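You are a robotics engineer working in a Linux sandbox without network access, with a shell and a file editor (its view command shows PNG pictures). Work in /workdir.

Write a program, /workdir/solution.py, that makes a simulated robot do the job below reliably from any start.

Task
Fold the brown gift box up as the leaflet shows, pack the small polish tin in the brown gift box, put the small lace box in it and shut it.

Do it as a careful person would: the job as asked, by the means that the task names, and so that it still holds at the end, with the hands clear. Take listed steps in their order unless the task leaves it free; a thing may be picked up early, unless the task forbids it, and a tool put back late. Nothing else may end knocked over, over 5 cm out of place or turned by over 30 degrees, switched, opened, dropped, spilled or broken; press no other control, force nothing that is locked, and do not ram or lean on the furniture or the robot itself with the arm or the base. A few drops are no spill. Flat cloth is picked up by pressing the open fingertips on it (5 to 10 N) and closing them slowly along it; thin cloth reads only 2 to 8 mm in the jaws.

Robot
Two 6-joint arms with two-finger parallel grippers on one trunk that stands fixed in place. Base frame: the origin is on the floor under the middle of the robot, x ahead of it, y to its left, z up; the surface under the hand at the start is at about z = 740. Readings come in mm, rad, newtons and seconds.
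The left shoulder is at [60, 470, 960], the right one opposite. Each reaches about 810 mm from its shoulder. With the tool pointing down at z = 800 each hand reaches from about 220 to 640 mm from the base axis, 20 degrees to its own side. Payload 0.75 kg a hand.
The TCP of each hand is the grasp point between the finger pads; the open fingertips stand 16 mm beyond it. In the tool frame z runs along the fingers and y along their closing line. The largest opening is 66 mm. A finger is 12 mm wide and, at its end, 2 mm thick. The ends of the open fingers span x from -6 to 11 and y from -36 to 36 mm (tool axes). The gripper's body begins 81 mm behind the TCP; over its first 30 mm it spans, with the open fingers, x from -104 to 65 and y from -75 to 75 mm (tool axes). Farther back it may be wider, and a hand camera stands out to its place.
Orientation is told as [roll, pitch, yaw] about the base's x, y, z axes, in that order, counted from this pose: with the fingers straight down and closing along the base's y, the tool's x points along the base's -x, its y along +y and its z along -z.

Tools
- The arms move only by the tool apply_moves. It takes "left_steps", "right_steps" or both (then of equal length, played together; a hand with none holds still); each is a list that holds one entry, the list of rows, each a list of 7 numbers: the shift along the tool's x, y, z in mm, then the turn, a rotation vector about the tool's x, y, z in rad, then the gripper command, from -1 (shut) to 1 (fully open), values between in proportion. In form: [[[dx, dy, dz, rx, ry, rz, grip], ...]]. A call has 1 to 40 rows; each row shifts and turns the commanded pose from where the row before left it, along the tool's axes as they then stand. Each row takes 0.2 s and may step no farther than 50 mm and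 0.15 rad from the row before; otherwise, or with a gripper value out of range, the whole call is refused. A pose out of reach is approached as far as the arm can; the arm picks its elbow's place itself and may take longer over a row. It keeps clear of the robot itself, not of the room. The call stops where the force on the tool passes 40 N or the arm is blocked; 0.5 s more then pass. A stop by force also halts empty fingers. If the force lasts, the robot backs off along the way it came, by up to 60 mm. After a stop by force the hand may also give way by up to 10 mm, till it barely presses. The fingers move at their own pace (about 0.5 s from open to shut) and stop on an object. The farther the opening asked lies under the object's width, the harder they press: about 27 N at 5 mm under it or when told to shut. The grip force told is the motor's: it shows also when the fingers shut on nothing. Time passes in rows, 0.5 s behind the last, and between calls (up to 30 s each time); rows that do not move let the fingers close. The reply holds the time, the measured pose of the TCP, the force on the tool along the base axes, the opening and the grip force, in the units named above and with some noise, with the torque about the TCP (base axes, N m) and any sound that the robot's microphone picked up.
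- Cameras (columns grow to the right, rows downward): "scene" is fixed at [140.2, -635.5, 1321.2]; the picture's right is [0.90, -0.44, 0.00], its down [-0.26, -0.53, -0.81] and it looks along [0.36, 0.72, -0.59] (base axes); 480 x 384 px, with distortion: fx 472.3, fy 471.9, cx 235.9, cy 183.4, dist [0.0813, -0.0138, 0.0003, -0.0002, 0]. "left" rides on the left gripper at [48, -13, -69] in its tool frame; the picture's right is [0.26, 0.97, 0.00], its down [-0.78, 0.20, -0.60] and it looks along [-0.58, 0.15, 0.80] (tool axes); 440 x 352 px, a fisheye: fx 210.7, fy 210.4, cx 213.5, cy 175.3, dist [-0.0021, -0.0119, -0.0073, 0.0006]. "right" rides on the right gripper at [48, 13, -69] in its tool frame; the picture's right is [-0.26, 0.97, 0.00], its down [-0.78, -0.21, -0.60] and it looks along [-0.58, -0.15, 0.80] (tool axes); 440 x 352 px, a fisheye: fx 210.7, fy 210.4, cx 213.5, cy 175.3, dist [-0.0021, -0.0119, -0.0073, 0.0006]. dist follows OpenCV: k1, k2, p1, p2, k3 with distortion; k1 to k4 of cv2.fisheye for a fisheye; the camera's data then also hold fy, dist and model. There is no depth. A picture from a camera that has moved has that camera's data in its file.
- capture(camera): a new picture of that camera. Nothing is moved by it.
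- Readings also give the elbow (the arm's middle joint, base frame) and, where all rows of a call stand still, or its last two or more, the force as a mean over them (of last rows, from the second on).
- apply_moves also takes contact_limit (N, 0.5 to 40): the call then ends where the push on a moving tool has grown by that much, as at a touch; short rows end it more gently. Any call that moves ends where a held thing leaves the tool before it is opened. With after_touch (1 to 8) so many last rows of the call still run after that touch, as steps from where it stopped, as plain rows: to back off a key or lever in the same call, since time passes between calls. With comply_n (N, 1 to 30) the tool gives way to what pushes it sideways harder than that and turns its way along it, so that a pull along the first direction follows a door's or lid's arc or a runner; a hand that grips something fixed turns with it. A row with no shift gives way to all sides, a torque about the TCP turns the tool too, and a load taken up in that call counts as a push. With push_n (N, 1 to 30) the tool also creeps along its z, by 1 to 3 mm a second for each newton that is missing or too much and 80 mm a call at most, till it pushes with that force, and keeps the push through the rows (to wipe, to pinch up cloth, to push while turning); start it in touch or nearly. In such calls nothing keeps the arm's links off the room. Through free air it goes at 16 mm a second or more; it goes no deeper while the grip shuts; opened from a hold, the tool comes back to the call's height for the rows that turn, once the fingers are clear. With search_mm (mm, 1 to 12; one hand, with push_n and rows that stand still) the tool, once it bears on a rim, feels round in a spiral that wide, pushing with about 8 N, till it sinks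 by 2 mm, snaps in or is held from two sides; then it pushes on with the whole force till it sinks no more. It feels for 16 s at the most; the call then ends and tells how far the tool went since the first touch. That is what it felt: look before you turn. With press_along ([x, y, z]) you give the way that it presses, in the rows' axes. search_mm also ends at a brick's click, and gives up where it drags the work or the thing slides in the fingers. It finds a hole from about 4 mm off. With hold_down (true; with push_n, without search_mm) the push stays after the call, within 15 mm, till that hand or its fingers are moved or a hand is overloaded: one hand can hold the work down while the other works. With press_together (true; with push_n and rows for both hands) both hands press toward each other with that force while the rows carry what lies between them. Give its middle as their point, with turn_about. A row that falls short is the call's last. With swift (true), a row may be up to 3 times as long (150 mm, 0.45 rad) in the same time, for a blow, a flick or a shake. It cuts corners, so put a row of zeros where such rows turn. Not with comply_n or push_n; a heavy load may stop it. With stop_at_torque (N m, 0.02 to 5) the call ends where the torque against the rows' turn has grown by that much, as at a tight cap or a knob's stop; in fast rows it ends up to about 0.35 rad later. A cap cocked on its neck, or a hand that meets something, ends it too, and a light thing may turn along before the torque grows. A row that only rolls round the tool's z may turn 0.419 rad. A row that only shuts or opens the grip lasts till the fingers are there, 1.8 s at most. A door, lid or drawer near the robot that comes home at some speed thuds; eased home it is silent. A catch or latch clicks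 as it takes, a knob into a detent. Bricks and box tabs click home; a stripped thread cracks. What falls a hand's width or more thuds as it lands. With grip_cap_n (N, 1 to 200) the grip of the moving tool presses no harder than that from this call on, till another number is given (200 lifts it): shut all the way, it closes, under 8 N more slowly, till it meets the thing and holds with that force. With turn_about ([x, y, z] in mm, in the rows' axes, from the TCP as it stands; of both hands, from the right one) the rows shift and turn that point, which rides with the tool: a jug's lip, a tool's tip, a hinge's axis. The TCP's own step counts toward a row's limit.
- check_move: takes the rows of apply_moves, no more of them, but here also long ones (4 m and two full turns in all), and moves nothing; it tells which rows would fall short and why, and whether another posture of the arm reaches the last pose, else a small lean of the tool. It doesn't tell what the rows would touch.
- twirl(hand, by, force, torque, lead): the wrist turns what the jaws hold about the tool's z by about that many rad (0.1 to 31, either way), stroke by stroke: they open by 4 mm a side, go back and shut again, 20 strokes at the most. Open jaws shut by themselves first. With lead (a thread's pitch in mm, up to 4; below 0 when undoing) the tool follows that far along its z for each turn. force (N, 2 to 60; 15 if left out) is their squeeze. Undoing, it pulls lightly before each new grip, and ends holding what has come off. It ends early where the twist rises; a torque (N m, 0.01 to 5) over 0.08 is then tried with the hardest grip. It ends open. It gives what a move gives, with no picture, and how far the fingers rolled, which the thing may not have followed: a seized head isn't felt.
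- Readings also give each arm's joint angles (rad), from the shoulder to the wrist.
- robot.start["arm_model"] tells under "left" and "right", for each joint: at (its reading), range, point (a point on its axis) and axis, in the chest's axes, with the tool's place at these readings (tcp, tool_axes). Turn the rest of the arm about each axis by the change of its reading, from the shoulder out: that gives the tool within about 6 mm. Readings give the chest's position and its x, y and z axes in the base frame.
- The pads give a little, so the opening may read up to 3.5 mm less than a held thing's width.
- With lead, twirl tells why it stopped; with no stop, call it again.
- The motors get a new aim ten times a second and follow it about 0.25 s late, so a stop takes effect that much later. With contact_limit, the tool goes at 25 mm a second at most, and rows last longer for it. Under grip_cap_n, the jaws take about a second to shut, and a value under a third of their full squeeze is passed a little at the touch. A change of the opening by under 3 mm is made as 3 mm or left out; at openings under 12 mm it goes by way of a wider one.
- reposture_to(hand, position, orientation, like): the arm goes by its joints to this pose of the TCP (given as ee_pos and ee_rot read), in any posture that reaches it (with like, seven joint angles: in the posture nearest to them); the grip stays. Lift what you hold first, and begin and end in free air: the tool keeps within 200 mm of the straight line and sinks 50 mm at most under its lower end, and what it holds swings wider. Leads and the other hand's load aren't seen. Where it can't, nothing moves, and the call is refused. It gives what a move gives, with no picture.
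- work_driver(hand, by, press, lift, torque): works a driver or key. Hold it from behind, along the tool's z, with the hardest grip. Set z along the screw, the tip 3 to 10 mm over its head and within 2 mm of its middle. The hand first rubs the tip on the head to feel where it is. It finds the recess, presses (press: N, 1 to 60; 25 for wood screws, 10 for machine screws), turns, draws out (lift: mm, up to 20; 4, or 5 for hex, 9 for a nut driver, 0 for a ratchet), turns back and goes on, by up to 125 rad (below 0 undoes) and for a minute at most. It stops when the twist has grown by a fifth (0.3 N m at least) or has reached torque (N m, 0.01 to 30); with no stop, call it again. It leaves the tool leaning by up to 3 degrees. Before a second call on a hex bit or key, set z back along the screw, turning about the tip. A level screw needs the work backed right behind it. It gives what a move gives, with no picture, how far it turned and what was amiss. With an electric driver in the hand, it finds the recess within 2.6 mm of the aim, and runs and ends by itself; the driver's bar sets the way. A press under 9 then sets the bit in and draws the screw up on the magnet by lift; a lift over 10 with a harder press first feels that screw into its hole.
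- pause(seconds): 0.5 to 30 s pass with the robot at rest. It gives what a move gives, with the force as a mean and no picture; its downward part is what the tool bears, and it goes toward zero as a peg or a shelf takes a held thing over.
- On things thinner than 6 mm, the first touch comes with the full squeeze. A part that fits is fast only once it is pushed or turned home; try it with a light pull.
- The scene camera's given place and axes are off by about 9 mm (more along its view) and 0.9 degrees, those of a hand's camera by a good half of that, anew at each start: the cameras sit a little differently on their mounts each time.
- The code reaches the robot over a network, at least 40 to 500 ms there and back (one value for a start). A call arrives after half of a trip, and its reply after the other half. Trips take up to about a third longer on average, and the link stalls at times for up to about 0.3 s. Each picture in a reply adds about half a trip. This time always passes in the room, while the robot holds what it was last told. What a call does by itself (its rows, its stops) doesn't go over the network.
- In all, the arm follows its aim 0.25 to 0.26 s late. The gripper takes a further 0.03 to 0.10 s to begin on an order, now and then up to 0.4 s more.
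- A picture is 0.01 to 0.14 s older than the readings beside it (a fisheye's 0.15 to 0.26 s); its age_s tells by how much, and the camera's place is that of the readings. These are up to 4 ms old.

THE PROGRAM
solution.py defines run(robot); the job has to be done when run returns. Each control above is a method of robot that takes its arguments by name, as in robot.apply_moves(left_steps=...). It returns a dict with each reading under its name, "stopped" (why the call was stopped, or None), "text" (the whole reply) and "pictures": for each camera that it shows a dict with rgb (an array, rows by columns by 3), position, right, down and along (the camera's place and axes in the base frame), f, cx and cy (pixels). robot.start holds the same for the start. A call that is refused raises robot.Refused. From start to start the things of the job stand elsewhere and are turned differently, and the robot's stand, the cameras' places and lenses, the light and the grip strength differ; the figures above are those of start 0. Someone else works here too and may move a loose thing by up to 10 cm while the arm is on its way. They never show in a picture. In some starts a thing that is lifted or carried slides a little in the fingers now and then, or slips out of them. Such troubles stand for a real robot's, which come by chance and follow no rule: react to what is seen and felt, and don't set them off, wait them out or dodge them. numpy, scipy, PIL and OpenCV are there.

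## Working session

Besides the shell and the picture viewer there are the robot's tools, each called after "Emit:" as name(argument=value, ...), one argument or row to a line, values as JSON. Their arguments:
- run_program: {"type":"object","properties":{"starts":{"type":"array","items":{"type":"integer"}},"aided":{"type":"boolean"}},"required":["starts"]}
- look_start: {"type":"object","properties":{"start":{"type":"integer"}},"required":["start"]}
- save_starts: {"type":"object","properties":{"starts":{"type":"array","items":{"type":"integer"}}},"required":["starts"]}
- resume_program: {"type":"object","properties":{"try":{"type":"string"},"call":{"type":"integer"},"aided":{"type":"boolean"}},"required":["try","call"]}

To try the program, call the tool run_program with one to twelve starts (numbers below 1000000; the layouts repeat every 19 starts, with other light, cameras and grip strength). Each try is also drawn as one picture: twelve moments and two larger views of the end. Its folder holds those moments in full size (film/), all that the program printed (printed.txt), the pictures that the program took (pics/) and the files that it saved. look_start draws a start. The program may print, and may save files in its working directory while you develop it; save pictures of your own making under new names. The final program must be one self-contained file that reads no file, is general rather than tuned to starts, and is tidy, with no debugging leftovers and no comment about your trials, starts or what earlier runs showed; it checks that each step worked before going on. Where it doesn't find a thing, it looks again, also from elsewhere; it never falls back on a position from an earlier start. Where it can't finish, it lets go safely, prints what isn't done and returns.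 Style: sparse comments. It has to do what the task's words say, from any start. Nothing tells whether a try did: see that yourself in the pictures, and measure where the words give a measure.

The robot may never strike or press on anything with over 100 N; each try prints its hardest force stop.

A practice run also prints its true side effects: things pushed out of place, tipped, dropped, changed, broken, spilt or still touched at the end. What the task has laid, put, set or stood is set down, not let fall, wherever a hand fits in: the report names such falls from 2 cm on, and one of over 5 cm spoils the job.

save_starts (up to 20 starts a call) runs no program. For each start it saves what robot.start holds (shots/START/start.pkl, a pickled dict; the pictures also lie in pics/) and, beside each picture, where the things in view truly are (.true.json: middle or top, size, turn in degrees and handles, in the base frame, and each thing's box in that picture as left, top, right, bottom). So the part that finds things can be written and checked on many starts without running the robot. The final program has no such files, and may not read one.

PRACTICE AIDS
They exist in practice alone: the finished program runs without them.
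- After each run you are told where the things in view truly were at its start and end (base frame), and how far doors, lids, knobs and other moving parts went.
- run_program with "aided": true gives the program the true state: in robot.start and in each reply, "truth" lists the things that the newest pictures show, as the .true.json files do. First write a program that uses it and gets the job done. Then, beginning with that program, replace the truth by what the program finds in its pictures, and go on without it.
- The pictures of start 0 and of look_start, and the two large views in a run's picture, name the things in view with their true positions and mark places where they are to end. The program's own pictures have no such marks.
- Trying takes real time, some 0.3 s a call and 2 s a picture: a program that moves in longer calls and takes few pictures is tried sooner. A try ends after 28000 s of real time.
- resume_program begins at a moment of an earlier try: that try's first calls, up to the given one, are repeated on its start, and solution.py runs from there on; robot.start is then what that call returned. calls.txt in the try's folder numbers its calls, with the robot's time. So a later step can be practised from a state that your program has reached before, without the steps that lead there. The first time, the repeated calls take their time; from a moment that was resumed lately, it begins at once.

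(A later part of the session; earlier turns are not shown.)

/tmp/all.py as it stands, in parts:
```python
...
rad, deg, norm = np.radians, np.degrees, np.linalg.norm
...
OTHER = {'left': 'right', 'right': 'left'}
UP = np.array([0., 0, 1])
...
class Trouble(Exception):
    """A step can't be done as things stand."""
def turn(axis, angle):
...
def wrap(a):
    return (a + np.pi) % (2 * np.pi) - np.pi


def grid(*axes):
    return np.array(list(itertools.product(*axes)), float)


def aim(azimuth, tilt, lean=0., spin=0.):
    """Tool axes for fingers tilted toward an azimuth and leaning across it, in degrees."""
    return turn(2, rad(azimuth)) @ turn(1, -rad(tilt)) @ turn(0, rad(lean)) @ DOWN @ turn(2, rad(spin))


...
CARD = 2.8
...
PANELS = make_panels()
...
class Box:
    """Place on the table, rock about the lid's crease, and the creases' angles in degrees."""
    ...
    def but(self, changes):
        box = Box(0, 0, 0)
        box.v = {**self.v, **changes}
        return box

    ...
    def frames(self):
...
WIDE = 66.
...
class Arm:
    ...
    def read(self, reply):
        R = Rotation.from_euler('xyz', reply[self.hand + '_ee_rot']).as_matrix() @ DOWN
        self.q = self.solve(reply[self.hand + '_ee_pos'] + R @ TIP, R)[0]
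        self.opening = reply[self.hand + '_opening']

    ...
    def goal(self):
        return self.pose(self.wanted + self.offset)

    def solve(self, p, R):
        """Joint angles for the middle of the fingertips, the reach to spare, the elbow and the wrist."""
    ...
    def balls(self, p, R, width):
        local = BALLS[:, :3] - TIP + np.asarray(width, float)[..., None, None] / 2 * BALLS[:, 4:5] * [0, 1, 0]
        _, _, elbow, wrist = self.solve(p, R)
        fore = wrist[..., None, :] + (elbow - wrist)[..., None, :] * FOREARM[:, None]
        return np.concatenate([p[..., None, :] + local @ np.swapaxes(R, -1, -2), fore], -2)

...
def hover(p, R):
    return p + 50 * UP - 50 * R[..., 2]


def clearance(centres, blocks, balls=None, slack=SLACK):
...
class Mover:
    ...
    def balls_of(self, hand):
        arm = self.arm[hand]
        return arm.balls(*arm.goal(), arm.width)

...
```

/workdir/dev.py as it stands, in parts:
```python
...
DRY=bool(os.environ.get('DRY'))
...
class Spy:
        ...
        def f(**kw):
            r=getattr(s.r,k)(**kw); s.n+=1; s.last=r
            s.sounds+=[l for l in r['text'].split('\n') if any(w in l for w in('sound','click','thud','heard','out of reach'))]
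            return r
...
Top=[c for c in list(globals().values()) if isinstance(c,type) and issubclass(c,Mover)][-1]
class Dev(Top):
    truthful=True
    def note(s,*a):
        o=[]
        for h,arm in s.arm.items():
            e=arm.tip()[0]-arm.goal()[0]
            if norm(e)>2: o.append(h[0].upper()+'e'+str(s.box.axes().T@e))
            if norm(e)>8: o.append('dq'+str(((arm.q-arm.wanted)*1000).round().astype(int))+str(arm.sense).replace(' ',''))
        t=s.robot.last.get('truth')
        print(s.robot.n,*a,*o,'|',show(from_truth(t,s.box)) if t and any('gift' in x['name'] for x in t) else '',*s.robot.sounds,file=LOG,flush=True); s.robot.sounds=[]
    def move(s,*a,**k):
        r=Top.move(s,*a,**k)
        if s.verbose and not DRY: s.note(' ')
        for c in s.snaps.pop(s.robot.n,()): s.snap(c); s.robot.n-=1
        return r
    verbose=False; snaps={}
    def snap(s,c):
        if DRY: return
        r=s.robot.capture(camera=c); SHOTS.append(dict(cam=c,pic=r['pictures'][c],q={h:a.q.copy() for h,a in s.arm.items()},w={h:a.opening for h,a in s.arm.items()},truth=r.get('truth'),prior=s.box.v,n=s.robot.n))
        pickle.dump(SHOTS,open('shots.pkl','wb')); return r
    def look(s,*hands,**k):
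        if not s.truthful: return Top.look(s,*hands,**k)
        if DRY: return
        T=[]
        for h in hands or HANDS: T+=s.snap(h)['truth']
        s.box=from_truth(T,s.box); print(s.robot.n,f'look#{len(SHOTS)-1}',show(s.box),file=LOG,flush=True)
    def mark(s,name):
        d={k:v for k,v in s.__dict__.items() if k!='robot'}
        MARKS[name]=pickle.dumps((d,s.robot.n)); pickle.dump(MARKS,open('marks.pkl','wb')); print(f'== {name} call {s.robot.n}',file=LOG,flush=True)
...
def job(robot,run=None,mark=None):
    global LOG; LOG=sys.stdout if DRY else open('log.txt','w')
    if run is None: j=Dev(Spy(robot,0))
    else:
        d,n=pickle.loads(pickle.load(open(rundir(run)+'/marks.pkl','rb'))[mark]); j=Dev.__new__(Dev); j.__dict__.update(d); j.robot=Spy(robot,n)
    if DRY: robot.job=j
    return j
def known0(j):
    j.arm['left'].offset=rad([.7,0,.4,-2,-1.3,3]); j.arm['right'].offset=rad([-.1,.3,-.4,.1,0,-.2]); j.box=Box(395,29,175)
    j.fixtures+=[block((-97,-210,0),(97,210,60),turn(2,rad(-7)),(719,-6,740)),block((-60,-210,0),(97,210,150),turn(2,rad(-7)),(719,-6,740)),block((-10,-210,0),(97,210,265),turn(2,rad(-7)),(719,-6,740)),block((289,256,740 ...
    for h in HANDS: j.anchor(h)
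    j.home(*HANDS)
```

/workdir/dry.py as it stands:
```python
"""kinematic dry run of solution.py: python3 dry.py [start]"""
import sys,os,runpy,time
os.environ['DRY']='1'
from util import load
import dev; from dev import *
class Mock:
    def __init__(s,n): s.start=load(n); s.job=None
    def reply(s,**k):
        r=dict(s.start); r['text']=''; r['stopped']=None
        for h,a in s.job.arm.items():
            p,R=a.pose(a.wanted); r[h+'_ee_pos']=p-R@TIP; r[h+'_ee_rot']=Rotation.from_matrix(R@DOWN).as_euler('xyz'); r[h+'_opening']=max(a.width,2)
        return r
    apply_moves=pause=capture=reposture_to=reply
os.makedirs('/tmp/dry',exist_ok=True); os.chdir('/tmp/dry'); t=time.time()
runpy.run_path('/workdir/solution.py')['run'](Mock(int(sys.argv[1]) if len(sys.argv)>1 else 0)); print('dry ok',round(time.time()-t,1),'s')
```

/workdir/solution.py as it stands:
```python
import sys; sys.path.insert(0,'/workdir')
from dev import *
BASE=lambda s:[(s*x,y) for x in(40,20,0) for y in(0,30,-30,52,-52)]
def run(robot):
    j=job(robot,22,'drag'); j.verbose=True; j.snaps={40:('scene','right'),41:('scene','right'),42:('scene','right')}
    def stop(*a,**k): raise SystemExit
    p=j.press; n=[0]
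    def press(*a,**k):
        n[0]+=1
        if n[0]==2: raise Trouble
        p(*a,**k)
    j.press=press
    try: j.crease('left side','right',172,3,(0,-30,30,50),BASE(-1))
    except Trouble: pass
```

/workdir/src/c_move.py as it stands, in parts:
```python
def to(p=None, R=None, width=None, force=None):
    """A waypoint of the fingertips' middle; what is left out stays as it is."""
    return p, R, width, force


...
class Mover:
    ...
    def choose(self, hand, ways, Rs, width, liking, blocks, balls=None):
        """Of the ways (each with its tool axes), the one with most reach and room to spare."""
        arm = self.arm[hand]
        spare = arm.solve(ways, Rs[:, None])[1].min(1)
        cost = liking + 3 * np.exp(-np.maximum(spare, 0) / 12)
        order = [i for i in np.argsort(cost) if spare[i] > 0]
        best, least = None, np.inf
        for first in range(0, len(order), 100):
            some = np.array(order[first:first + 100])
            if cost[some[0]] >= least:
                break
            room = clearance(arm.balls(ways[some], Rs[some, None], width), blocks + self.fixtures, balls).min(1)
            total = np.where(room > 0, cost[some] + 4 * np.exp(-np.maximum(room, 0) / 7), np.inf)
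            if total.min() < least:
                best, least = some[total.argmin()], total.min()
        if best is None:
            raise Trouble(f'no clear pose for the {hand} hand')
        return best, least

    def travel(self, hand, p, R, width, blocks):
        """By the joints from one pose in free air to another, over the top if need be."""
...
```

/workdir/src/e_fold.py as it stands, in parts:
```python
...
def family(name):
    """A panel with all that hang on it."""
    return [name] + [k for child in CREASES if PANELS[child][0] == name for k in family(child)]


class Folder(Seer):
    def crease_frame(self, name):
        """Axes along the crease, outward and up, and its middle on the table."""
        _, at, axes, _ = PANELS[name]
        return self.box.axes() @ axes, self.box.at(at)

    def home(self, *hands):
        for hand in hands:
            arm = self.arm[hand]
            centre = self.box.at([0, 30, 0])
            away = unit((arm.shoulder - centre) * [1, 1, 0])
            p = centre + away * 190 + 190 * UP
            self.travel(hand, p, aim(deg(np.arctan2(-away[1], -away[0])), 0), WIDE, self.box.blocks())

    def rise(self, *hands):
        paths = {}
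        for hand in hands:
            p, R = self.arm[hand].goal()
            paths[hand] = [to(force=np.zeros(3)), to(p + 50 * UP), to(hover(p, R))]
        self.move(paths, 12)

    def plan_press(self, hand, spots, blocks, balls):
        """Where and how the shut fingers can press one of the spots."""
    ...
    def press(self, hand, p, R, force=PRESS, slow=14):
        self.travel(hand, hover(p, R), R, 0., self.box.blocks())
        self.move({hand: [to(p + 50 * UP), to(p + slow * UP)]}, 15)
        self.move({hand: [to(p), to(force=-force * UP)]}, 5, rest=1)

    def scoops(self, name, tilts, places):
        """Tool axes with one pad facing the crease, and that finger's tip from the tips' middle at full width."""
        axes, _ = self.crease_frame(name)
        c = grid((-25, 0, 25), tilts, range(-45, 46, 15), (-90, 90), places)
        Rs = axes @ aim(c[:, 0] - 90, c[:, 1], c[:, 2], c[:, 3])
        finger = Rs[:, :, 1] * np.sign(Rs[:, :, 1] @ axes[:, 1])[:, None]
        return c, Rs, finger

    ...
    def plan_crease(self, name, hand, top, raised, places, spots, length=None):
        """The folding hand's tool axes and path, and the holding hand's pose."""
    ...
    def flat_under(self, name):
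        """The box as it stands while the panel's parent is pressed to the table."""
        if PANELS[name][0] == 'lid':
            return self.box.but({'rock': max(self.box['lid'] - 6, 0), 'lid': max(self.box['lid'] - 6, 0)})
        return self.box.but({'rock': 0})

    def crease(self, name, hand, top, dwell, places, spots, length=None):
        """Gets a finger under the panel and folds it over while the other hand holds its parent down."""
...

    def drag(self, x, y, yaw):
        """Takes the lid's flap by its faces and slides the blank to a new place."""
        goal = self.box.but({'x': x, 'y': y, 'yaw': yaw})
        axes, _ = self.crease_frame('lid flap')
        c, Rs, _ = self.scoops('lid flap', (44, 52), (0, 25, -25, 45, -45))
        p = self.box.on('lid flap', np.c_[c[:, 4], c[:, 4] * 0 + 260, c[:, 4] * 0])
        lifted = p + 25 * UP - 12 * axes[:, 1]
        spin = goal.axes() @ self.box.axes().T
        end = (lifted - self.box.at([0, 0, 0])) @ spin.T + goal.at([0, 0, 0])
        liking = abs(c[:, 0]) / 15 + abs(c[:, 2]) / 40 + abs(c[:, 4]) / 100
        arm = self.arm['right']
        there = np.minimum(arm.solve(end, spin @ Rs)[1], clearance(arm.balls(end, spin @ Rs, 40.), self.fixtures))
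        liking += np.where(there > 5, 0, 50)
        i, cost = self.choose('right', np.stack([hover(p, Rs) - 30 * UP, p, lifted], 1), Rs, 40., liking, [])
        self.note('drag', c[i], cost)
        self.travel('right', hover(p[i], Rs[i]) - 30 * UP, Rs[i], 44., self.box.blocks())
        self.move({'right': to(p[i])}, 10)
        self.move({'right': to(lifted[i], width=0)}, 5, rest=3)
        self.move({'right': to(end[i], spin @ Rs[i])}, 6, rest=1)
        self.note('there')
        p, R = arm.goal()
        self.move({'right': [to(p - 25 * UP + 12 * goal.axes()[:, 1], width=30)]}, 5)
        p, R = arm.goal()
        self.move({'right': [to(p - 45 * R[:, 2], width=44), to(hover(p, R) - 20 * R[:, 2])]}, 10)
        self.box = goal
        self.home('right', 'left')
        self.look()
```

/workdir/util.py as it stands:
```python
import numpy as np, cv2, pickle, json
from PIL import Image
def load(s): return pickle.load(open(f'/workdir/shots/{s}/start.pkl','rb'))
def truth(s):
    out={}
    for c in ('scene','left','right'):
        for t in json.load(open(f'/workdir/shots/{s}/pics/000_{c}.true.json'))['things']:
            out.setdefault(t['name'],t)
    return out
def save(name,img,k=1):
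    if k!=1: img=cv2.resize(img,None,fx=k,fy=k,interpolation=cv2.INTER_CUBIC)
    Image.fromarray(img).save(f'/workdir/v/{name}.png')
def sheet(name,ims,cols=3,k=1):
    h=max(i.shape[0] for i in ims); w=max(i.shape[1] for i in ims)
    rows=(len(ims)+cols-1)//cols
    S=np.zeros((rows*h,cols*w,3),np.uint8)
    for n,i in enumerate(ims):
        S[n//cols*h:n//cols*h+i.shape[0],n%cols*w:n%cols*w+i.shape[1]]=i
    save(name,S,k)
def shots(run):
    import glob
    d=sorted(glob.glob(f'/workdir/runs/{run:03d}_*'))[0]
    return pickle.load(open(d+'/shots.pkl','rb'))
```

View /workdir/v/a.png

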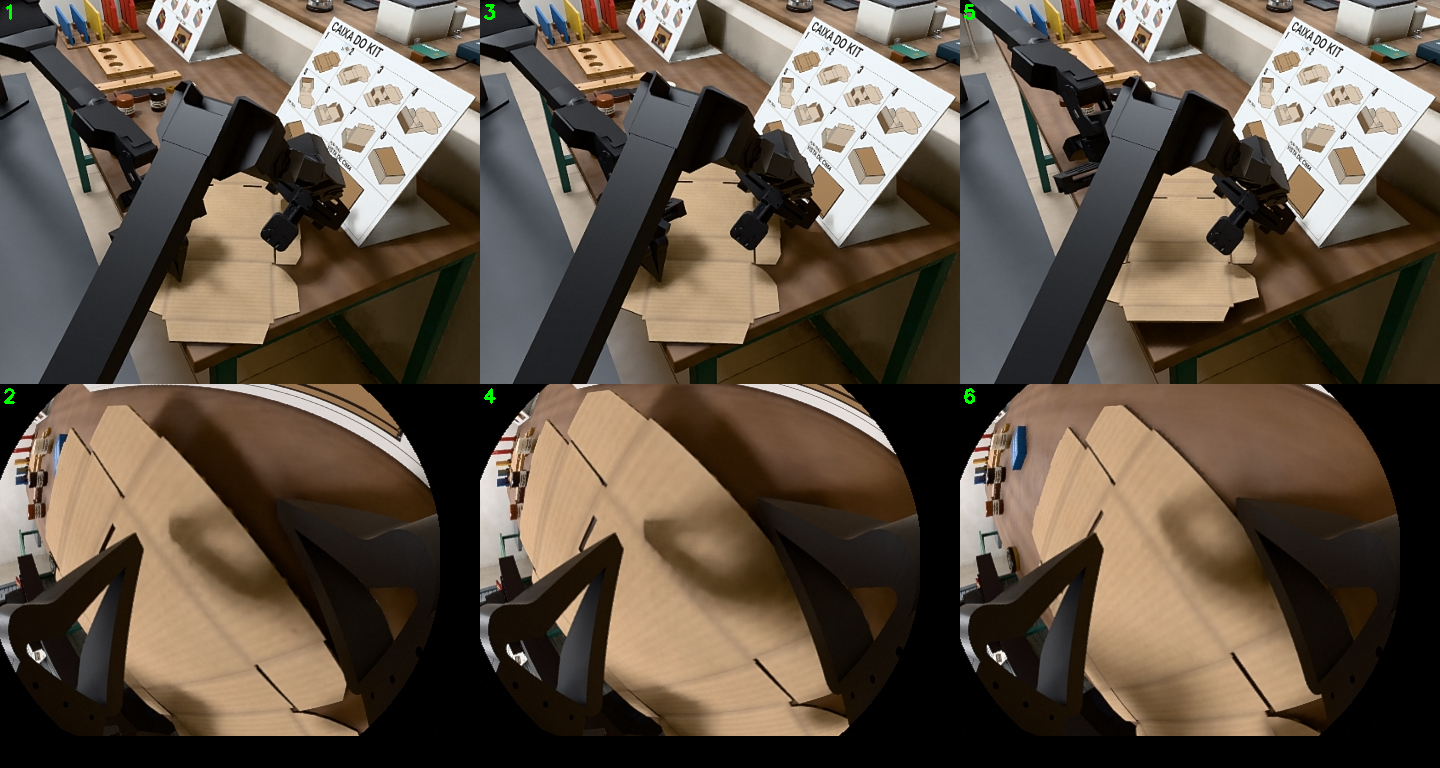

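```bash
cd /workdir
python3 - <<'E'
s=open('src/e_fold.py').read()
s=s.replace("c = grid((-25, 0, 25), tilts, range(-45, 46, 15), (-90, 90), places)","c = grid((0,), tilts, range(-48, 49, 8), (-90, 90), places)")
open('src/e_fold.py','w').write(s)
E
cat > scan.py <<'E'
import os,sys; os.environ['DRY']='1'
from util import load
from dev import *
import dry_mock
r=dry_mock.Mock(0); j=job(r); known0(j)
BASE=lambda s:[(s*x,y) for x in(40,20,0) for y in(0,30,-30,52,-52)]
def ev(name,hand,top,places,spots,**k):
    try:
        p=j.plan_crease(name,hand,top,j.flat_under('lid flap'),places,spots,**k); return f"{p['cost']:4.1f}({p['choice'][1]:.0f},{p['choice'][2]:+03.0f})"
    except Trouble: return '  --        '
for yaw in (105,120,135,150,165,180):
  for x in (380,420,460):
    print(yaw,x,end=': ')
    for y in (-70,-30,10):
        j.box=Box(x,y,yaw).but({'lid':16})
        print(ev('left side','right',150,(0,-30,30,50),BASE(-1)),ev('right side','left',150,(0,-30,30,-50),BASE(1)),ev('front wall','left',100,(0,-20,20,72),[(0,20),(0,45),(30,30),(-30,30)],length=101),end=' | ')
    print()
E
python3 - <<'E'
s=open('/workdir/dry.py').read()
a=s.index('class Mock'); b=s.index("os.makedirs")
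open('/workdir/dry_mock.py','w').write("from util import load\nfrom dev import *\n"+s[a:b])
open('/workdir/dry.py','w').write(s[:a]+"from dry_mock import Mock\n"+s[b:])
E
time python3 scan.py
```

```text
105 380:  1.3(28,-08)  1.6(20,+00)  1.8(20,+40) |  1.3(28,-08)  1.6(20,+00)  1.4(20,+32) |  1.3(28,-08)  1.6(20,+00)  1.1(28,+32) | 
105 420:  1.4(28,-08)  1.2(28,+00)  5.1(20,+48) |  1.3(28,-08)  1.3(28,+00)  2.2(20,+40) |  1.3(28,-08)  1.2(28,+00)  1.6(20,+40) | 
105 460:  1.5(36,-08)  1.2(28,+00)   --         |  1.5(28,+00)  1.2(28,+00)   --         |  1.5(28,-16)  1.1(28,+00)   --         | 
120 380:  1.4(28,-08)  1.5(20,+00)  1.0(28,+24) |  1.3(28,-08)  1.7(28,+24)  0.9(28,+24) |  1.3(28,-08)  1.5(28,-16)  0.8(28,+16) | 
120 420:  1.5(28,-08)  1.4(20,+00)  1.3(20,+32) |  1.3(36,-08)  1.5(20,+00)  1.1(28,+32) |  1.5(28,-16)  1.5(28,-16)  0.9(28,+24) | 
120 460:  1.8(28,-08)  1.7(28,+24)  1.8(20,+40) |  1.7(28,-16)  1.4(20,+00)  1.6(20,+32) |  1.7(28,-16)  1.5(20,+00)  1.3(28,+32) | 
135 380:  1.5(28,-08)  1.3(28,+08)  0.7(28,+16) |  1.4(28,-08)  1.4(28,+16)  0.7(28,+08) |  1.5(28,-16)  1.7(20,+16)  0.6(28,+00) | 
135 420:  1.7(28,-16)  1.4(28,+08)  0.8(28,+24) |  1.6(28,-16)  1.4(28,+16)  0.7(28,+16) |  1.7(28,-24)  1.5(28,+16)  0.7(28,+08) | 
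135 460:  2.4(28,-40)  1.4(28,+08)  1.0(28,+32) |  2.4(28,-48)  1.4(28,+16)  0.9(28,+24) |  2.1(20,-32)  1.5(28,+16)  0.8(28,+16) | 
150 380:  1.7(28,-24)  1.6(20,-08)  0.6(36,+00) |  1.7(28,-24)  1.7(20,+00)  0.5(28,+00) |  1.7(28,-32)  1.8(20,+00)  0.5(28,+00) | 
150 420:  2.2(20,-32)  1.3(28,+08)  0.6(36,+08) |  2.0(20,-32)  1.3(28,+08)  0.6(36,+00) |  1.9(20,-32)  1.3(28,+08)  0.5(28,+00) | 
150 460:  3.8(28,-40)  1.2(28,+00)  0.7(36,+16) |  4.6(20,-48)  1.3(28,+08)  0.7(36,+08) |  4.5(20,-48)  1.4(28,+08)  0.6(28,+08) | 
165 380:  2.0(20,-32)   --          0.5(36,+00) |  2.1(20,-40)   --          0.6(28,+00) |  2.2(20,-40)   --          0.6(28,+00) | 
165 420:  4.7(20,-32)  1.5(20,+00)  0.6(36,+00) |  4.5(20,-32)  1.5(20,+00)  0.6(28,+00) |  4.8(20,-48)  1.5(20,+00)  0.6(28,+00) | 
165 460:   --          1.2(28,+00)  0.6(36,+08) |   --          1.2(28,+00)  0.6(36,+00) |   --          1.3(28,+00)  0.6(36,+00) | 
180 380:  2.5(20,-48)   --          0.6(28,+00) |  2.6(20,-48)   --          0.5(28,+00) |  3.9(20,-48)   --          0.5(28,+00) | 
180 420:   --          2.1(20,-16)  0.5(36,+00) |   --          2.2(20,+00)  0.5(28,+00) |   --          2.3(20,+00)  0.6(28,+00) | 
180 460:   --          1.2(36,+00)  0.6(36,+00) |   --          1.3(28,+00)  0.5(36,+00) |   --          1.3(28,+00)  0.6(28,+00) | 
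real	1m15.634s
user	2m23.038s
sys	0m7.051s
```

```bash
cd /workdir && python3 - <<'E'
s=open('src/c_move.py').read()
s=s.replace("""        spare = arm.solve(ways, Rs[:, None])[1].min(1)
""","""        Rs = Rs[:, None] if Rs.ndim == 3 else Rs
        width = np.broadcast_to(width, ways.shape[:2])
        spare = arm.solve(ways, Rs)[1].min(1)
""").replace("arm.balls(ways[some], Rs[some, None], width)","arm.balls(ways[some], Rs[some], width[some])")
open('src/c_move.py','w').write(s)
s=open('src/e_fold.py').read()
s=s.replace('''class Folder(Seer):
''','''def standoff(Rs, outward, normal, up):
    """How far a pad's tip stays from a face that the finger's last millimetres touch; outward is from its mate."""
    corners = np.array([(x, y, -u) for u in (0, up) for x in (-5 - .35 * u, 5 + .3 * u) for y in (.09 * u, 2 + .43 * u)])
    n = np.einsum('...ji,...j->...i', Rs, normal)
    n[..., 1] *= np.sign(np.einsum('...j,...j', Rs[..., 1], outward))
    return CARD / 2 - (n @ corners.T).min(-1)


class Folder(Seer):
''')
s+='''
    def plan_ear(self, name, hand):
        """One finger goes round the ear's crease and pinches the ear to the side, which the other backs."""
        side, at = PANELS[name][:2]
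        sx, sy = np.sign(at[:2])
        axes = self.box.axes()
        out, end = sx * axes[:, 0], sy * axes[:, 1]
        c = grid((0, 8, -8), range(-48, 49, 8), (-90, 90))
        Rs = axes @ aim(90 + 90 * sx, c[:, 0], c[:, 1], c[:, 2])
        inward = -Rs[:, :, 1] * np.sign(Rs[:, :, 1] @ out)[:, None]
        lean = 48 * np.cos(rad(min(self.box[side], 90)))
        hinge = self.box.at([sx * 86.6, sy * 63, 23])
        shift = Rs[:, :, 2] / Rs[:, 2:, 2] * [1, 1, 0] * 12
        angles = np.r_[np.linspace(min(self.box[name], 40) - 22, 150, 10), 168]
        ways, widths = [], []
        for t in rad(angles):
            along, normal = end * np.cos(t) - out * np.sin(t), out * np.cos(t) + end * np.sin(t)
            tip = hinge + along * (38 - shift @ along)[:, None] + normal * standoff(Rs, inward, normal, 26)[:, None]
            tip += out * lean * max(np.cos(t), 0)
            backing = np.interp(deg(t), (110, 150, 168), (20 + lean, 6, 1))
            widths.append(np.clip(backing - (tip - hinge) @ out, 14 if t < 2.8 else 7, WIDE))
            ways.append(tip - inward * widths[-1][:, None] / 2)
        ways = np.stack([ways[0] + 70 * UP - 20 * Rs[:, :, 2], ways[0] + 36 * UP] + ways, 1)
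        widths = np.stack(widths[:1] * 2 + widths, 1)
        liking = abs(c[:, 0]) / 10 + ((-Rs[:, :, 2] @ end - .2) / .6) ** 2
        i, cost = self.choose(hand, ways, Rs, widths, liking, self.box.blocks(family(side)))
        return dict(R=Rs[i], way=ways[i], widths=widths[i], angles=np.r_[-99, -99, angles], cost=cost, choice=c[i])

    def fold_ears(self, names, hand):
        other = OTHER[hand]
        plans = [self.plan_ear(name, hand) for name in names]
        swept = np.concatenate([self.arm[hand].balls(p['way'][::2], p['R'], p['widths'][::2]) for p in plans])
        front = 'front' in names[0]
        spots = [(x, y if front else -y, CARD) for y in (92, 45) for x in (0, 30, -30)]
        hold = self.plan_press(other, self.box.at(spots), self.box.blocks(['base', 'back wall', 'front wall']), swept)
        self.press(other, *hold[:2], force=8)
        for name, plan in zip(names, plans):
            self.note(name, plan['choice'], round(plan['cost'], 1), round(hold[2], 1))
            way = [to(p, None, w) for p, w in zip(plan['way'], plan['widths'])]
            self.travel(hand, plan['way'][0], plan['R'], plan['widths'][0], self.box.blocks())
            self.move({hand: way[1]}, 12, exact=True)
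            for k in range(2, len(way), 3):
                self.move({hand: way[k:k + 3]}, 7, rest=2 * (k + 3 >= len(way)))
            self.move({hand: [w for w, t in zip(way, plan['angles']) if t > 70][::-1]}, 10)
            self.move({hand: to(self.arm[hand].goal()[0] + 60 * UP)}, 12)
            self.box = self.box.but({name: 90})
        self.rise(other)
        self.home(hand, other)
        self.look()

    def plan_roll(self, hand):
        """The inner finger carries the inner wall over and down, till both pinch the double wall."""
        axes = self.box.axes()
        inward = axes[:, 1]
        c = grid((24, 16), range(-48, 49, 8), (-90, 90))
        bent = self.box['wall top'] + self.box['inner wall']
        stages = [(t, bent) for t in np.arange(self.box['front wall'] - 14, 85, 12)]
        stages += [(90, t) for t in np.linspace(min(bent, 70), 180, 11)]
        ways, Rs, widths = [], [], []
        for wall, over in stages:
            R, t = self.box.but({'front wall': wall, 'wall top': over / 2, 'inner wall': over / 2}).frames()['inner wall']
            tool = axes @ aim(90, c[:, 0] * np.interp(over, (100, 160), (1, 0)), c[:, 1], c[:, 2])
            finger = tool[:, :, 1] * np.sign(tool[:, :, 1] @ inward)[:, None]
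            tip = R @ [0, -121.3 - 35, 0] + t - R[:, 2] * standoff(tool, finger, -R[:, 2], 10)[:, None]
            width = ((tip - self.box.at([0, -68, 0])) @ inward + np.interp(over, (60, 100), (25, 0))) / (finger @ inward)
            widths.append(np.clip(width, 9, WIDE) if over > 60 else np.clip(width, 30, WIDE))
            ways.append(tip - finger * widths[-1][:, None] / 2)
            Rs.append(tool)
        ways = np.stack([ways[0] + 50 * UP - 30 * inward, ways[0] - 20 * inward] + ways, 1)
        Rs, widths = np.stack(Rs[:1] * 2 + Rs, 1), np.stack(widths[:1] * 2 + widths, 1)
        liking = (24 - c[:, 0]) / 8 + (c[:, 1] / 40) ** 2
        blocks = self.box.blocks(family('front wall') + ['left front ear', 'right front ear'])
        i, cost = self.choose(hand, ways, Rs, widths, liking, blocks)
        return dict(R=Rs[i], way=ways[i], widths=widths[i], cost=cost, choice=c[i])

    def roll(self, hand):
        other = OTHER[hand]
        plan = self.plan_roll(hand)
        swept = self.arm[hand].balls(plan['way'][::2], plan['R'][::2], plan['widths'][::2])
        spots = [(x, y, CARD) for y in (25, 38, 50) for x in (0, 25, -25)]
        hold = self.plan_press(other, self.box.at(spots), self.box.blocks(['base']), swept)
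        self.note('roll', plan['choice'], round(plan['cost'], 1), round(hold[2], 1))
        self.press(other, *hold[:2], force=15)
        way = [to(*w) for w in zip(plan['way'], plan['R'], plan['widths'])]
        self.travel(hand, *way[0][:3], self.box.blocks())
        self.move({hand: way[1]}, 12, exact=True)
        for k in range(2, len(way), 2):
            self.move({hand: way[k:k + 2]}, 6)
        self.move({hand: to(width=0)}, rest=6, grip_cap_n=14)
        self.note('pinched', self.arm[hand].opening)
        self.move({hand: to(width=24)}, rest=2, grip_cap_n=200)
        self.rise(hand, other)
        self.box = self.box.but({'front wall': 90, 'wall top': 90, 'inner wall': 90})
        self.home(hand, other)
        self.look()
'''
open('src/e_fold.py','w').write(s)
E
cat > solution.py <<'E'
import sys; sys.path.insert(0,'/workdir')
from dev import *
BASE=lambda s:[(s*x,y) for x in(40,20,0) for y in(0,30,-30,52,-52)]
def run(robot):
    j=job(robot,22,'lid')
    j.drag(425,-20,135); j.mark('drag')
    j.crease('left side','right',150,8,(0,-30,30,50),BASE(-1)); j.mark('far')
    j.crease('right side','left',150,8,(0,-30,30,-50),BASE(1)); j.mark('near')
    j.verbose=True
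    j.fold_ears(['left front ear','right front ear'],'left'); j.mark('fears')
    j.fold_ears(['left back ear','right back ear'],'right'); j.mark('bears')
    j.crease('front wall','left',92,2,(0,-20,20),[(x,y) for y in(-20,0,20,40) for x in(0,30,-30)],length=101); j.mark('front')
    j.roll('left'); j.mark('roll')
E
python3 dry.py | tail -23
```

```text
22 drag [ 0. 44. 24. 90.  0.] 0.6124381699400343 | 
26 there | 
== drag call 30
33 left side [  0.  28. -16. -90.   0.] 1.4 [-20.  -52.    4.9] | 
45 top | 
== far call 51
54 right side [ 0. 28. 16. 90. 30.] 1.7 [ 0.  52.   4.9] | 
66 top | 
== near call 72Traceback (most recent call last):
  File "/workdir/dry.py", line 8, in <module>
    runpy.run_path('/workdir/solution.py')['run'](Mock(int(sys.argv[1]) if len(sys.argv)>1 else 0)); print('dry ok',round(time.time()-t,1),'s')
    ~~~~~~~~~~~~~~~~~~~~~~~~~~~~~~~~~~~~~~~~~~~~~^^^^^^^^^^^^^^^^^^^^^^^^^^^^^^^^^^^^^^^^^^^^^^^^^^
  File "/workdir/solution.py", line 10, in run
    j.fold_ears(['left front ear','right front ear'],'left'); j.mark('fears')
    ~~~~~~~~~~~^^^^^^^^^^^^^^^^^^^^^^^^^^^^^^^^^^^^^^^^^^^^^
  File "/tmp/all.py", line 661, in fold_ears
    plans = [self.plan_ear(name, hand) for name in names]
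             ~~~~~~~~~~~~~^^^^^^^^^^^^
  File "/tmp/all.py", line 656, in plan_ear
    i, cost = self.choose(hand, ways, Rs, widths, liking, self.box.blocks(family(side)))
              ~~~~~~~~~~~^^^^^^^^^^^^^^^^^^^^^^^^^^^^^^^^^^^^^^^^^^^^^^^^^^^^^^^^^^^^^^^
  File "/tmp/all.py", line 374, in choose
    raise Trouble(f'no clear pose for the {hand} hand')
dev.Trouble: no clear pose for the left hand
```

```bash
cd /workdir && python3 - <<'E'
s=open('src/e_fold.py').read()
a=s.index("        i, cost = self.choose(hand, ways, Rs, widths, liking, self.box.blocks(family(side)))")
b=s.index("    def plan_roll")
s=s[:a]+'''        i, cost = self.choose(hand, ways, Rs, widths, liking, self.box.blocks(family(side)))
        swept = self.arm[hand].balls(ways[i, ::2], Rs[i], widths[i, ::2])
        spots = [(-sx * x, y, CARD) for x in (0, 40) for y in (-sy * 40, -sy * 92, 0, sy * 92)]
        blocks = self.box.blocks(['base', 'back wall', 'front wall']) + self.box.but({name: 100}).blocks(set(PANELS) - {name})
        hold = self.plan_press(OTHER[hand], self.box.at(spots), blocks, swept)
        return dict(R=Rs[i], way=ways[i], widths=widths[i], angles=np.r_[-99, -99, angles], hold=hold[:2],
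                    cost=cost + hold[2], choice=c[i])

    @staticmethod
    def handier(planner):
        """The hand whose plan costs less, and that plan."""
        plans = {}
        for hand in HANDS:
            try:
                plans[hand] = planner(hand)
            except Trouble:
                continue
        if not plans:
            raise Trouble('neither hand gets there')
        return min(plans.items(), key=lambda item: item[1]['cost'])

    def fold_ear(self, name):
        hand, plan = self.handier(lambda h: self.plan_ear(name, h))
        self.note(name, hand, plan['choice'], round(plan['cost'], 1))
        self.press(OTHER[hand], *plan['hold'], force=8)
        way = [to(p, None, w) for p, w in zip(plan['way'], plan['widths'])]
        self.travel(hand, plan['way'][0], plan['R'], plan['widths'][0], self.box.blocks())
        self.move({hand: way[1]}, 12, exact=True)
        for k in range(2, len(way), 3):
            self.move({hand: way[k:k + 3]}, 7, rest=2 * (k + 3 >= len(way)))
        self.move({hand: [w for w, t in zip(way, plan['angles']) if t > 70][::-1]}, 10)
        self.box = self.box.but({name: 90})
        self.rise(*HANDS)
        self.home(hand, OTHER[hand])
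        self.look()

'''+s[b:]
s=s.replace("c = grid((0, 8, -8), range(-48, 49, 8), (-90, 90))","c = grid((0, 8, -8, -16), range(-48, 49, 8), (-90, 90))")
open('src/e_fold.py','w').write(s)
s=open('solution.py').read()
a=s.index("    j.fold_ears(['left front"); b=s.index("    j.crease('front wall'")
s=s[:a]+"""    for e in ('left front','right front','left back','right back'): j.fold_ear(e+' ear'); j.mark(e)
"""+s[b:]
open('solution.py','w').write(s)
E
python3 dry.py | grep -v '^[0-9]* *| *$' | tail -18
```

```text
54 right side [ 0. 28. 16. 90. 30.] 1.7 [ 0.  52.   4.9] | 
66 top | 
== near call 72
72 left front ear right [  0. -32.  90.] 3.4 | 
== left front call 85
85 right front ear left [  0.  -8. -90.] 0.3 | 
== right front call 98
98 left back ear right [ 0. -8. 90.] 0.7 | 
== left back call 111
111 right back ear left [  0.   0. -90.] 1.3 | 
== right back call 124
127 front wall [  0.  36.  24. -90.  20.] 1.6 [-0.  40.   3.2] | 
137 top | 
== front call 143
143 roll [ 24.  24. -90.] 0.7 1.4 | 
157 pinched 2 | 
== roll call 161
dry ok 7.3 s
```

Emit:
resume_program(
  try="022_start0",
  call=22,
  aided=true,
)

```text
start 0: the program crashed; ended at 63 s after 6 calls; force stops 0; side effects: none; picture: runs/025_start0/film.png
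truly, at the start (base frame, mm): brown gift box middle [395.0, 29.0, 741.0], turned 175.0 degrees; small polish tin middle [316.0, 283.0, 749.0], turned -86.0 degrees; brown gift box inside top [395.0, 28.0, 743.0], turned 175.0 degrees; small lace box middle [538.0, 285.0, 749.0], turned -131.0 degrees; shoe cream jar middle [378.0, 455.0, 766.0], turned -85.0 degrees; shoe cream jar middle [463.0, 455.0, 766.0], turned -100.0 degrees; brown gift box right back ear middle [277.0, -50.0, 741.0], turned to 0.0 degrees (shut 90.0, open 0.0); brown gift box right side middle [285.0, 40.0, 741.0], turned to 0.0 degrees (shut 90.0, open 0.0); shoe cream jar middle [548.0, 455.0, 766.0], turned -70.0 degrees; brown gift box back wall middle [387.0, -61.0, 741.0], turned to -0.0 degrees (shut 90.0, open 0.0); brown gift box right lid wing middle [279.0, -140.0, 741.0], turned to 0.0 degrees (shut 90.0, open 0.0); foot rest middle [403.0, 540.0, 753.0], turned 0.0 degrees; brown gift box lid middle [379.0, -146.0, 741.0], turned to -0.0 degrees (shut 90.0, open 0.0); brown gift box right front ear middle [293.0, 132.0, 741.0], turned to -0.0 degrees (shut 90.0, open 0.0); brown gift box inner wall middle [408.0, 174.0, 741.0], turned to -0.0 degrees (shut 90.0, open 0.0); thumb nut middle [528.0, 540.0, 747.0], turned 0.0 degrees
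truly, at the end (base frame, mm): brown gift box middle [426.0, -16.0, 742.0], turned 136.0 degrees; small polish tin middle [316.0, 283.0, 749.0], turned -86.0 degrees; brown gift box inside top [425.0, -17.0, 743.0], turned 136.0 degrees; small lace box middle [538.0, 285.0, 749.0], turned -131.0 degrees; brown gift box lid flap middle [254.0, -194.0, 793.0], turned to 6.5 degrees (shut 90.0, open 0.0); brown gift box lid middle [306.0, -140.0, 763.0], turned to 20.1 degrees (shut 90.0, open 0.0); brown gift box left lid wing middle [376.0, -211.0, 764.0], turned to 0.0 degrees (shut 90.0, open 0.0); brown gift box right lid wing middle [232.0, -73.0, 764.0], turned to 0.0 degrees (shut 90.0, open 0.0); brown gift box back wall middle [363.0, -81.0, 742.0], turned to -0.0 degrees (shut 90.0, open 0.0); brown gift box left back ear middle [443.0, -158.0, 742.0], turned to 0.0 degrees (shut 90.0, open 0.0); brown gift box right back ear middle [284.0, -4.0, 742.0], turned to 0.0 degrees (shut 90.0, open 0.0); brown gift box right side middle [346.0, 61.0, 742.0], turned to 0.0 degrees (shut 90.0, open 0.0); brown gift box right front ear middle [410.0, 127.0, 742.0], turned to 0.0 degrees (shut 90.0, open 0.0); brown gift box left side middle [505.0, -93.0, 742.0], turned to 0.0 degrees (shut 90.0, open 0.0); brown gift box front wall middle [489.0, 49.0, 742.0], turned to 0.0 degrees (shut 90.0, open 0.0); brown gift box wall top middle [508.0, 69.0, 742.0], turned to 0.0 degrees (shut 90.0, open 0.0)
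truly, parts that move: brown gift box right back ear turns from 90 (shut) to 0 (open) degrees: 0 at the start, 0 to 0 on the way, 0 at the end; brown gift box right side turns from 90 (shut) to 0 (open) degrees: 0 at the start, 0 to 0 on the way, 0 at the end; brown gift box back wall turns from 90 (shut) to 0 (open) degrees: -0 at the start, -0 to 0.1 on the way, -0 at the end; brown gift box right lid wing turns from 90 (shut) to 0 (open) degrees: 0 at the start, 0 to 0 on the way, 0 at the end; brown gift box lid turns from 90 (shut) to 0 (open) degrees: -0 at the start, -0 to 52.2 on the way, 20.1 at the end; brown gift box right front ear turns from 90 (shut) to 0 (open) degrees: -0 at the start, -0 to -0 on the way, 0 at the end; brown gift box inner wall turns from 90 (shut) to 0 (open) degrees: -0 at the start, -0 to -0 on the way, 0 at the end; brown gift box front wall turns from 90 (shut) to 0 (open) degrees: -0 at the start, -0 to -0 on the way, 0 at the end
Traceback (most recent call last):
  File "solution.py", line 6, in run
    j.drag(425,-20,135); j.mark('drag')
    ~~~~~~^^^^^^^^^^^^^
  File "/tmp/all.py", line 627, in drag
    self.move({'right': [to(p - 45 * R[:, 2], width=44), to(hover(p, R) - 20 * R[:, 2])]}, 10)
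    ~~~~~~~~~^^^^^^^^^^^^^^^^^^^^^^^^^^^^^^^^^^^^^^^^^^^^^^^^^^^^^^^^^^^^^^^^^^^^^^^^^^^^^^^^^
  File "/workdir/dev.py", line 42, in move
    r=Top.move(s,*a,**k)
  File "/tmp/all.py", line 332, in move
    reply = self.send({h: [self.arm[h].row(*d) for d in way + way[-1:] * rest] for h, way in dense.items()}, **options)
  File "/tmp/all.py", line 309, in send
    raise Trouble('move cut short: ' + str(reply['stopped'] or 'out of reach'))
dev.Trouble: move cut short: out of reach
```

```bash
cd /workdir && python3 - <<'E'
s=open('src/e_fold.py').read()
s=s.replace("""        there = np.minimum(arm.solve(end, spin @ Rs)[1], clearance(arm.balls(end, spin @ Rs, 40.), self.fixtures))
""","""        away = end + 18 * goal.axes()[:, 1]
        there = np.minimum(arm.solve(end, spin @ Rs)[1], clearance(arm.balls(away, spin @ Rs, 40.), self.fixtures))
""").replace("""        p, R = arm.goal()
        self.move({'right': [to(p - 45 * R[:, 2], width=44), to(hover(p, R) - 20 * R[:, 2])]}, 10)
""","""        self.move({'right': [to(away[i] + 5 * UP, width=40), to(away[i] + 70 * UP)]}, 10)
""")
open('src/e_fold.py','w').write(s)
s=open('dev.py').read()
s=s.replace("""    verbose=False; snaps={}
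""","""    verbose=False; snaps={}
    def send(s,rows,**k):
        r=Top.send(s,rows,**k)
        if DRY:
            for h in rows:
                c=clearance(s.balls_of(h),s.fixtures,s.balls_of(OTHER[h]))
                if c<0: print(s.robot.n,'TIGHT',h,round(float(c)),round(float(clearance(s.balls_of(h),s.fixtures))))
        return r
""")
s=s.replace("""    return j
def known0""","""    return j
def guarded(f):
    def run(robot):
        try: f(robot)
        except Exception: traceback.print_exc(limit=-4,file=LOG); LOG.flush()
    return run
def known0""")
open('dev.py','w').write(s)
E
sed -i 's/^def run/@guarded\ndef run/' solution.py; python3 dry.py | grep -v '^[0-9]* *| *$' | grep -i -e tight -e dry -e drag -e error -e trouble
```

```text
22 drag [  0.  44.   8.  90. -45.] 0.6567524653241759 | 
    j.drag(425,-20,135); j.mark('drag')
  File "/tmp/all.py", line 627, in drag
    raise Trouble(f'out of the {h} arm\'s reach')
dev.Trouble: out of the right arm's reach
dry ok 0.0 s
```

```bash
cd /workdir && python3 - <<'E'
s=open('src/e_fold.py').read()
a=s.index("    def drag("); b=s.index("    def plan_ear")
s=s[:a]+'''    def drag(self, x, y, yaw):
        """Takes the lid's flap by its faces and slides the blank to a new place."""
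        c, Rs, _ = self.scoops('lid flap', (36, 44, 52), (0, 25, -25, 45, -45))
        start, out = self.box.at([0, 0, 0]), self.box.axes()[:, 1]
        p = self.box.on('lid flap', np.c_[c[:, 4], c[:, 4] * 0 + 260, c[:, 4] * 0])
        lifted, away = p + 25 * UP - 12 * out, p + 25 * UP + 14 * out
        stages = [(0, away + 40 * UP), (0, away), (0, p)] + [(t, lifted) for t in (0, .33, .67, 1)]
        stages += [(1, p), (1, away), (1, away + 50 * UP)]
        spins = [turn(2, t * wrap(rad(yaw - self.box['yaw']))) for t, _ in stages]
        ways = np.stack([(at - start) @ S.T + start + t * (np.array([x, y, TABLE]) - start) for (t, at), S in zip(stages, spins)], 1)
        Rs = np.stack([S @ Rs for S in spins], 1)
        liking = abs(c[:, 1] - 46) / 15 + abs(c[:, 2]) / 40 + abs(c[:, 4]) / 100
        i, cost = self.choose('right', ways, Rs, 40., liking, [])
        self.note('drag', c[i], cost)
        way = [to(*w) for w in zip(ways[i], Rs[i], (44, 44, 44, 0, 0, 0, 0, 30, 40, 40))]
        self.travel('right', *way[0][:3], self.box.blocks())
        self.move({'right': way[1:3]}, 10)
        self.move({'right': way[3]}, 5, rest=3)
        self.move({'right': way[4:7]}, 6, rest=1)
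        self.move({'right': way[7:]}, 7)
        self.box = self.box.but({'x': x, 'y': y, 'yaw': yaw})
        self.home('right', 'left')
        self.look()

'''+s[b:]
open('src/e_fold.py','w').write(s)
E
python3 dry.py | grep -v '^[0-9]* *| *$' | grep -i -e tight -e dry -e drag -e error -e trouble
```

```text
22 drag [  0.  44.  24.  90. -45.] 1.4156320939386569 | 
== drag call 29
dry ok 6.4 s
```

Emit:
resume_program(
  try="022_start0",
  call=22,
  aided=true,
)

```text
start 0: the program ran to its end; ended at 301 s after 95 calls; force stops 0; side effects: care box lid is still touched; care box right front ear is still touched; picture: runs/026_start0/film.png
truly, at the start (base frame, mm): brown gift box middle [395.0, 29.0, 741.0], turned 175.0 degrees; small polish tin middle [316.0, 283.0, 749.0], turned -86.0 degrees; brown gift box inside top [395.0, 28.0, 743.0], turned 175.0 degrees; small lace box middle [538.0, 285.0, 749.0], turned -131.0 degrees; shoe cream jar middle [378.0, 455.0, 766.0], turned -85.0 degrees; shoe cream jar middle [463.0, 455.0, 766.0], turned -100.0 degrees; brown gift box right back ear middle [277.0, -50.0, 741.0], turned to 0.0 degrees (shut 90.0, open 0.0); brown gift box right side middle [285.0, 40.0, 741.0], turned to 0.0 degrees (shut 90.0, open 0.0); shoe cream jar middle [548.0, 455.0, 766.0], turned -70.0 degrees; brown gift box back wall middle [387.0, -61.0, 741.0], turned to -0.0 degrees (shut 90.0, open 0.0); brown gift box right lid wing middle [279.0, -140.0, 741.0], turned to 0.0 degrees (shut 90.0, open 0.0); foot rest middle [403.0, 540.0, 753.0], turned 0.0 degrees; brown gift box lid middle [379.0, -146.0, 741.0], turned to -0.0 degrees (shut 90.0, open 0.0); brown gift box right front ear middle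 [293.0, 132.0, 741.0], turned to -0.0 degrees (shut 90.0, open 0.0); brown gift box inner wall middle [408.0, 174.0, 741.0], turned to -0.0 degrees (shut 90.0, open 0.0); thumb nut middle [528.0, 540.0, 747.0], turned 0.0 degrees
truly, at the end (base frame, mm): brown gift box middle [296.0, 36.0, 865.0], turned 143.0 degrees; small polish tin middle [316.0, 283.0, 749.0], turned -86.0 degrees; brown gift box inside top [295.0, 35.0, 866.0], turned 143.0 degrees; small lace box middle [538.0, 285.0, 749.0], turned -131.0 degrees; brown gift box right front ear middle [260.0, 101.0, 929.0], turned to 131.6 degrees (shut 90.0, open 0.0); brown gift box front wall middle [354.0, 100.0, 895.0], turned to -2.9 degrees (shut 90.0, open 0.0); brown gift box wall top middle [372.0, 119.0, 903.0], turned to 1.0 degrees (shut 90.0, open 0.0); brown gift box right side middle [219.0, 87.0, 908.0], turned to 56.5 degrees (shut 90.0, open 0.0); brown gift box inner wall middle [389.0, 138.0, 911.0], turned to 1.3 degrees (shut 90.0, open 0.0); brown gift box left lid wing middle [263.0, -154.0, 811.0], turned to 0.0 degrees (shut 90.0, open 0.0); brown gift box lid middle [188.0, -93.0, 835.0], turned to 25.2 degrees (shut 90.0, open 0.0); brown gift box lid flap middle [141.0, -159.0, 846.0], turned to 5.5 degrees (shut 90.0, open 0.0); brown gift box left back ear middle [324.0, -92.0, 809.0], turned to 1.2 degrees (shut 90.0, open 0.0); brown gift box right back ear middle [160.0, 26.0, 876.0], turned to -5.5 degrees (shut 90.0, open 0.0); brown gift box left front ear middle [440.0, 35.0, 870.0], turned to 0.4 degrees (shut 90.0, open 0.0); brown gift box back wall middle [239.0, -27.0, 835.0], turned to 1.8 degrees (shut 90.0, open 0.0)
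truly, parts that move: brown gift box right back ear turns from 90 (shut) to 0 (open) degrees: 0 at the start, -23.3 to 1.4 on the way, -5.5 at the end; brown gift box right side turns from 90 (shut) to 0 (open) degrees: 0 at the start, 0 to 144.5 on the way, 56.5 at the end; brown gift box back wall turns from 90 (shut) to 0 (open) degrees: -0 at the start, -1.7 to 3.8 on the way, 1.8 at the end; brown gift box right lid wing turns from 90 (shut) to 0 (open) degrees: 0 at the start, 0 to 0.1 on the way, 0.1 at the end; brown gift box lid turns from 90 (shut) to 0 (open) degrees: -0 at the start, -0 to 26.7 on the way, 25.2 at the end; brown gift box right front ear turns from 90 (shut) to 0 (open) degrees: -0 at the start, -23.4 to 134.1 on the way, 131.6 at the end; brown gift box inner wall turns from 90 (shut) to 0 (open) degrees: -0 at the start, -0 to 4 on the way, 1.3 at the end; brown gift box lid flap turns from 90 (shut) to 0 (open) degrees: 1 at the start, 1 to 18.8 on the way, 5.5 at the end
```

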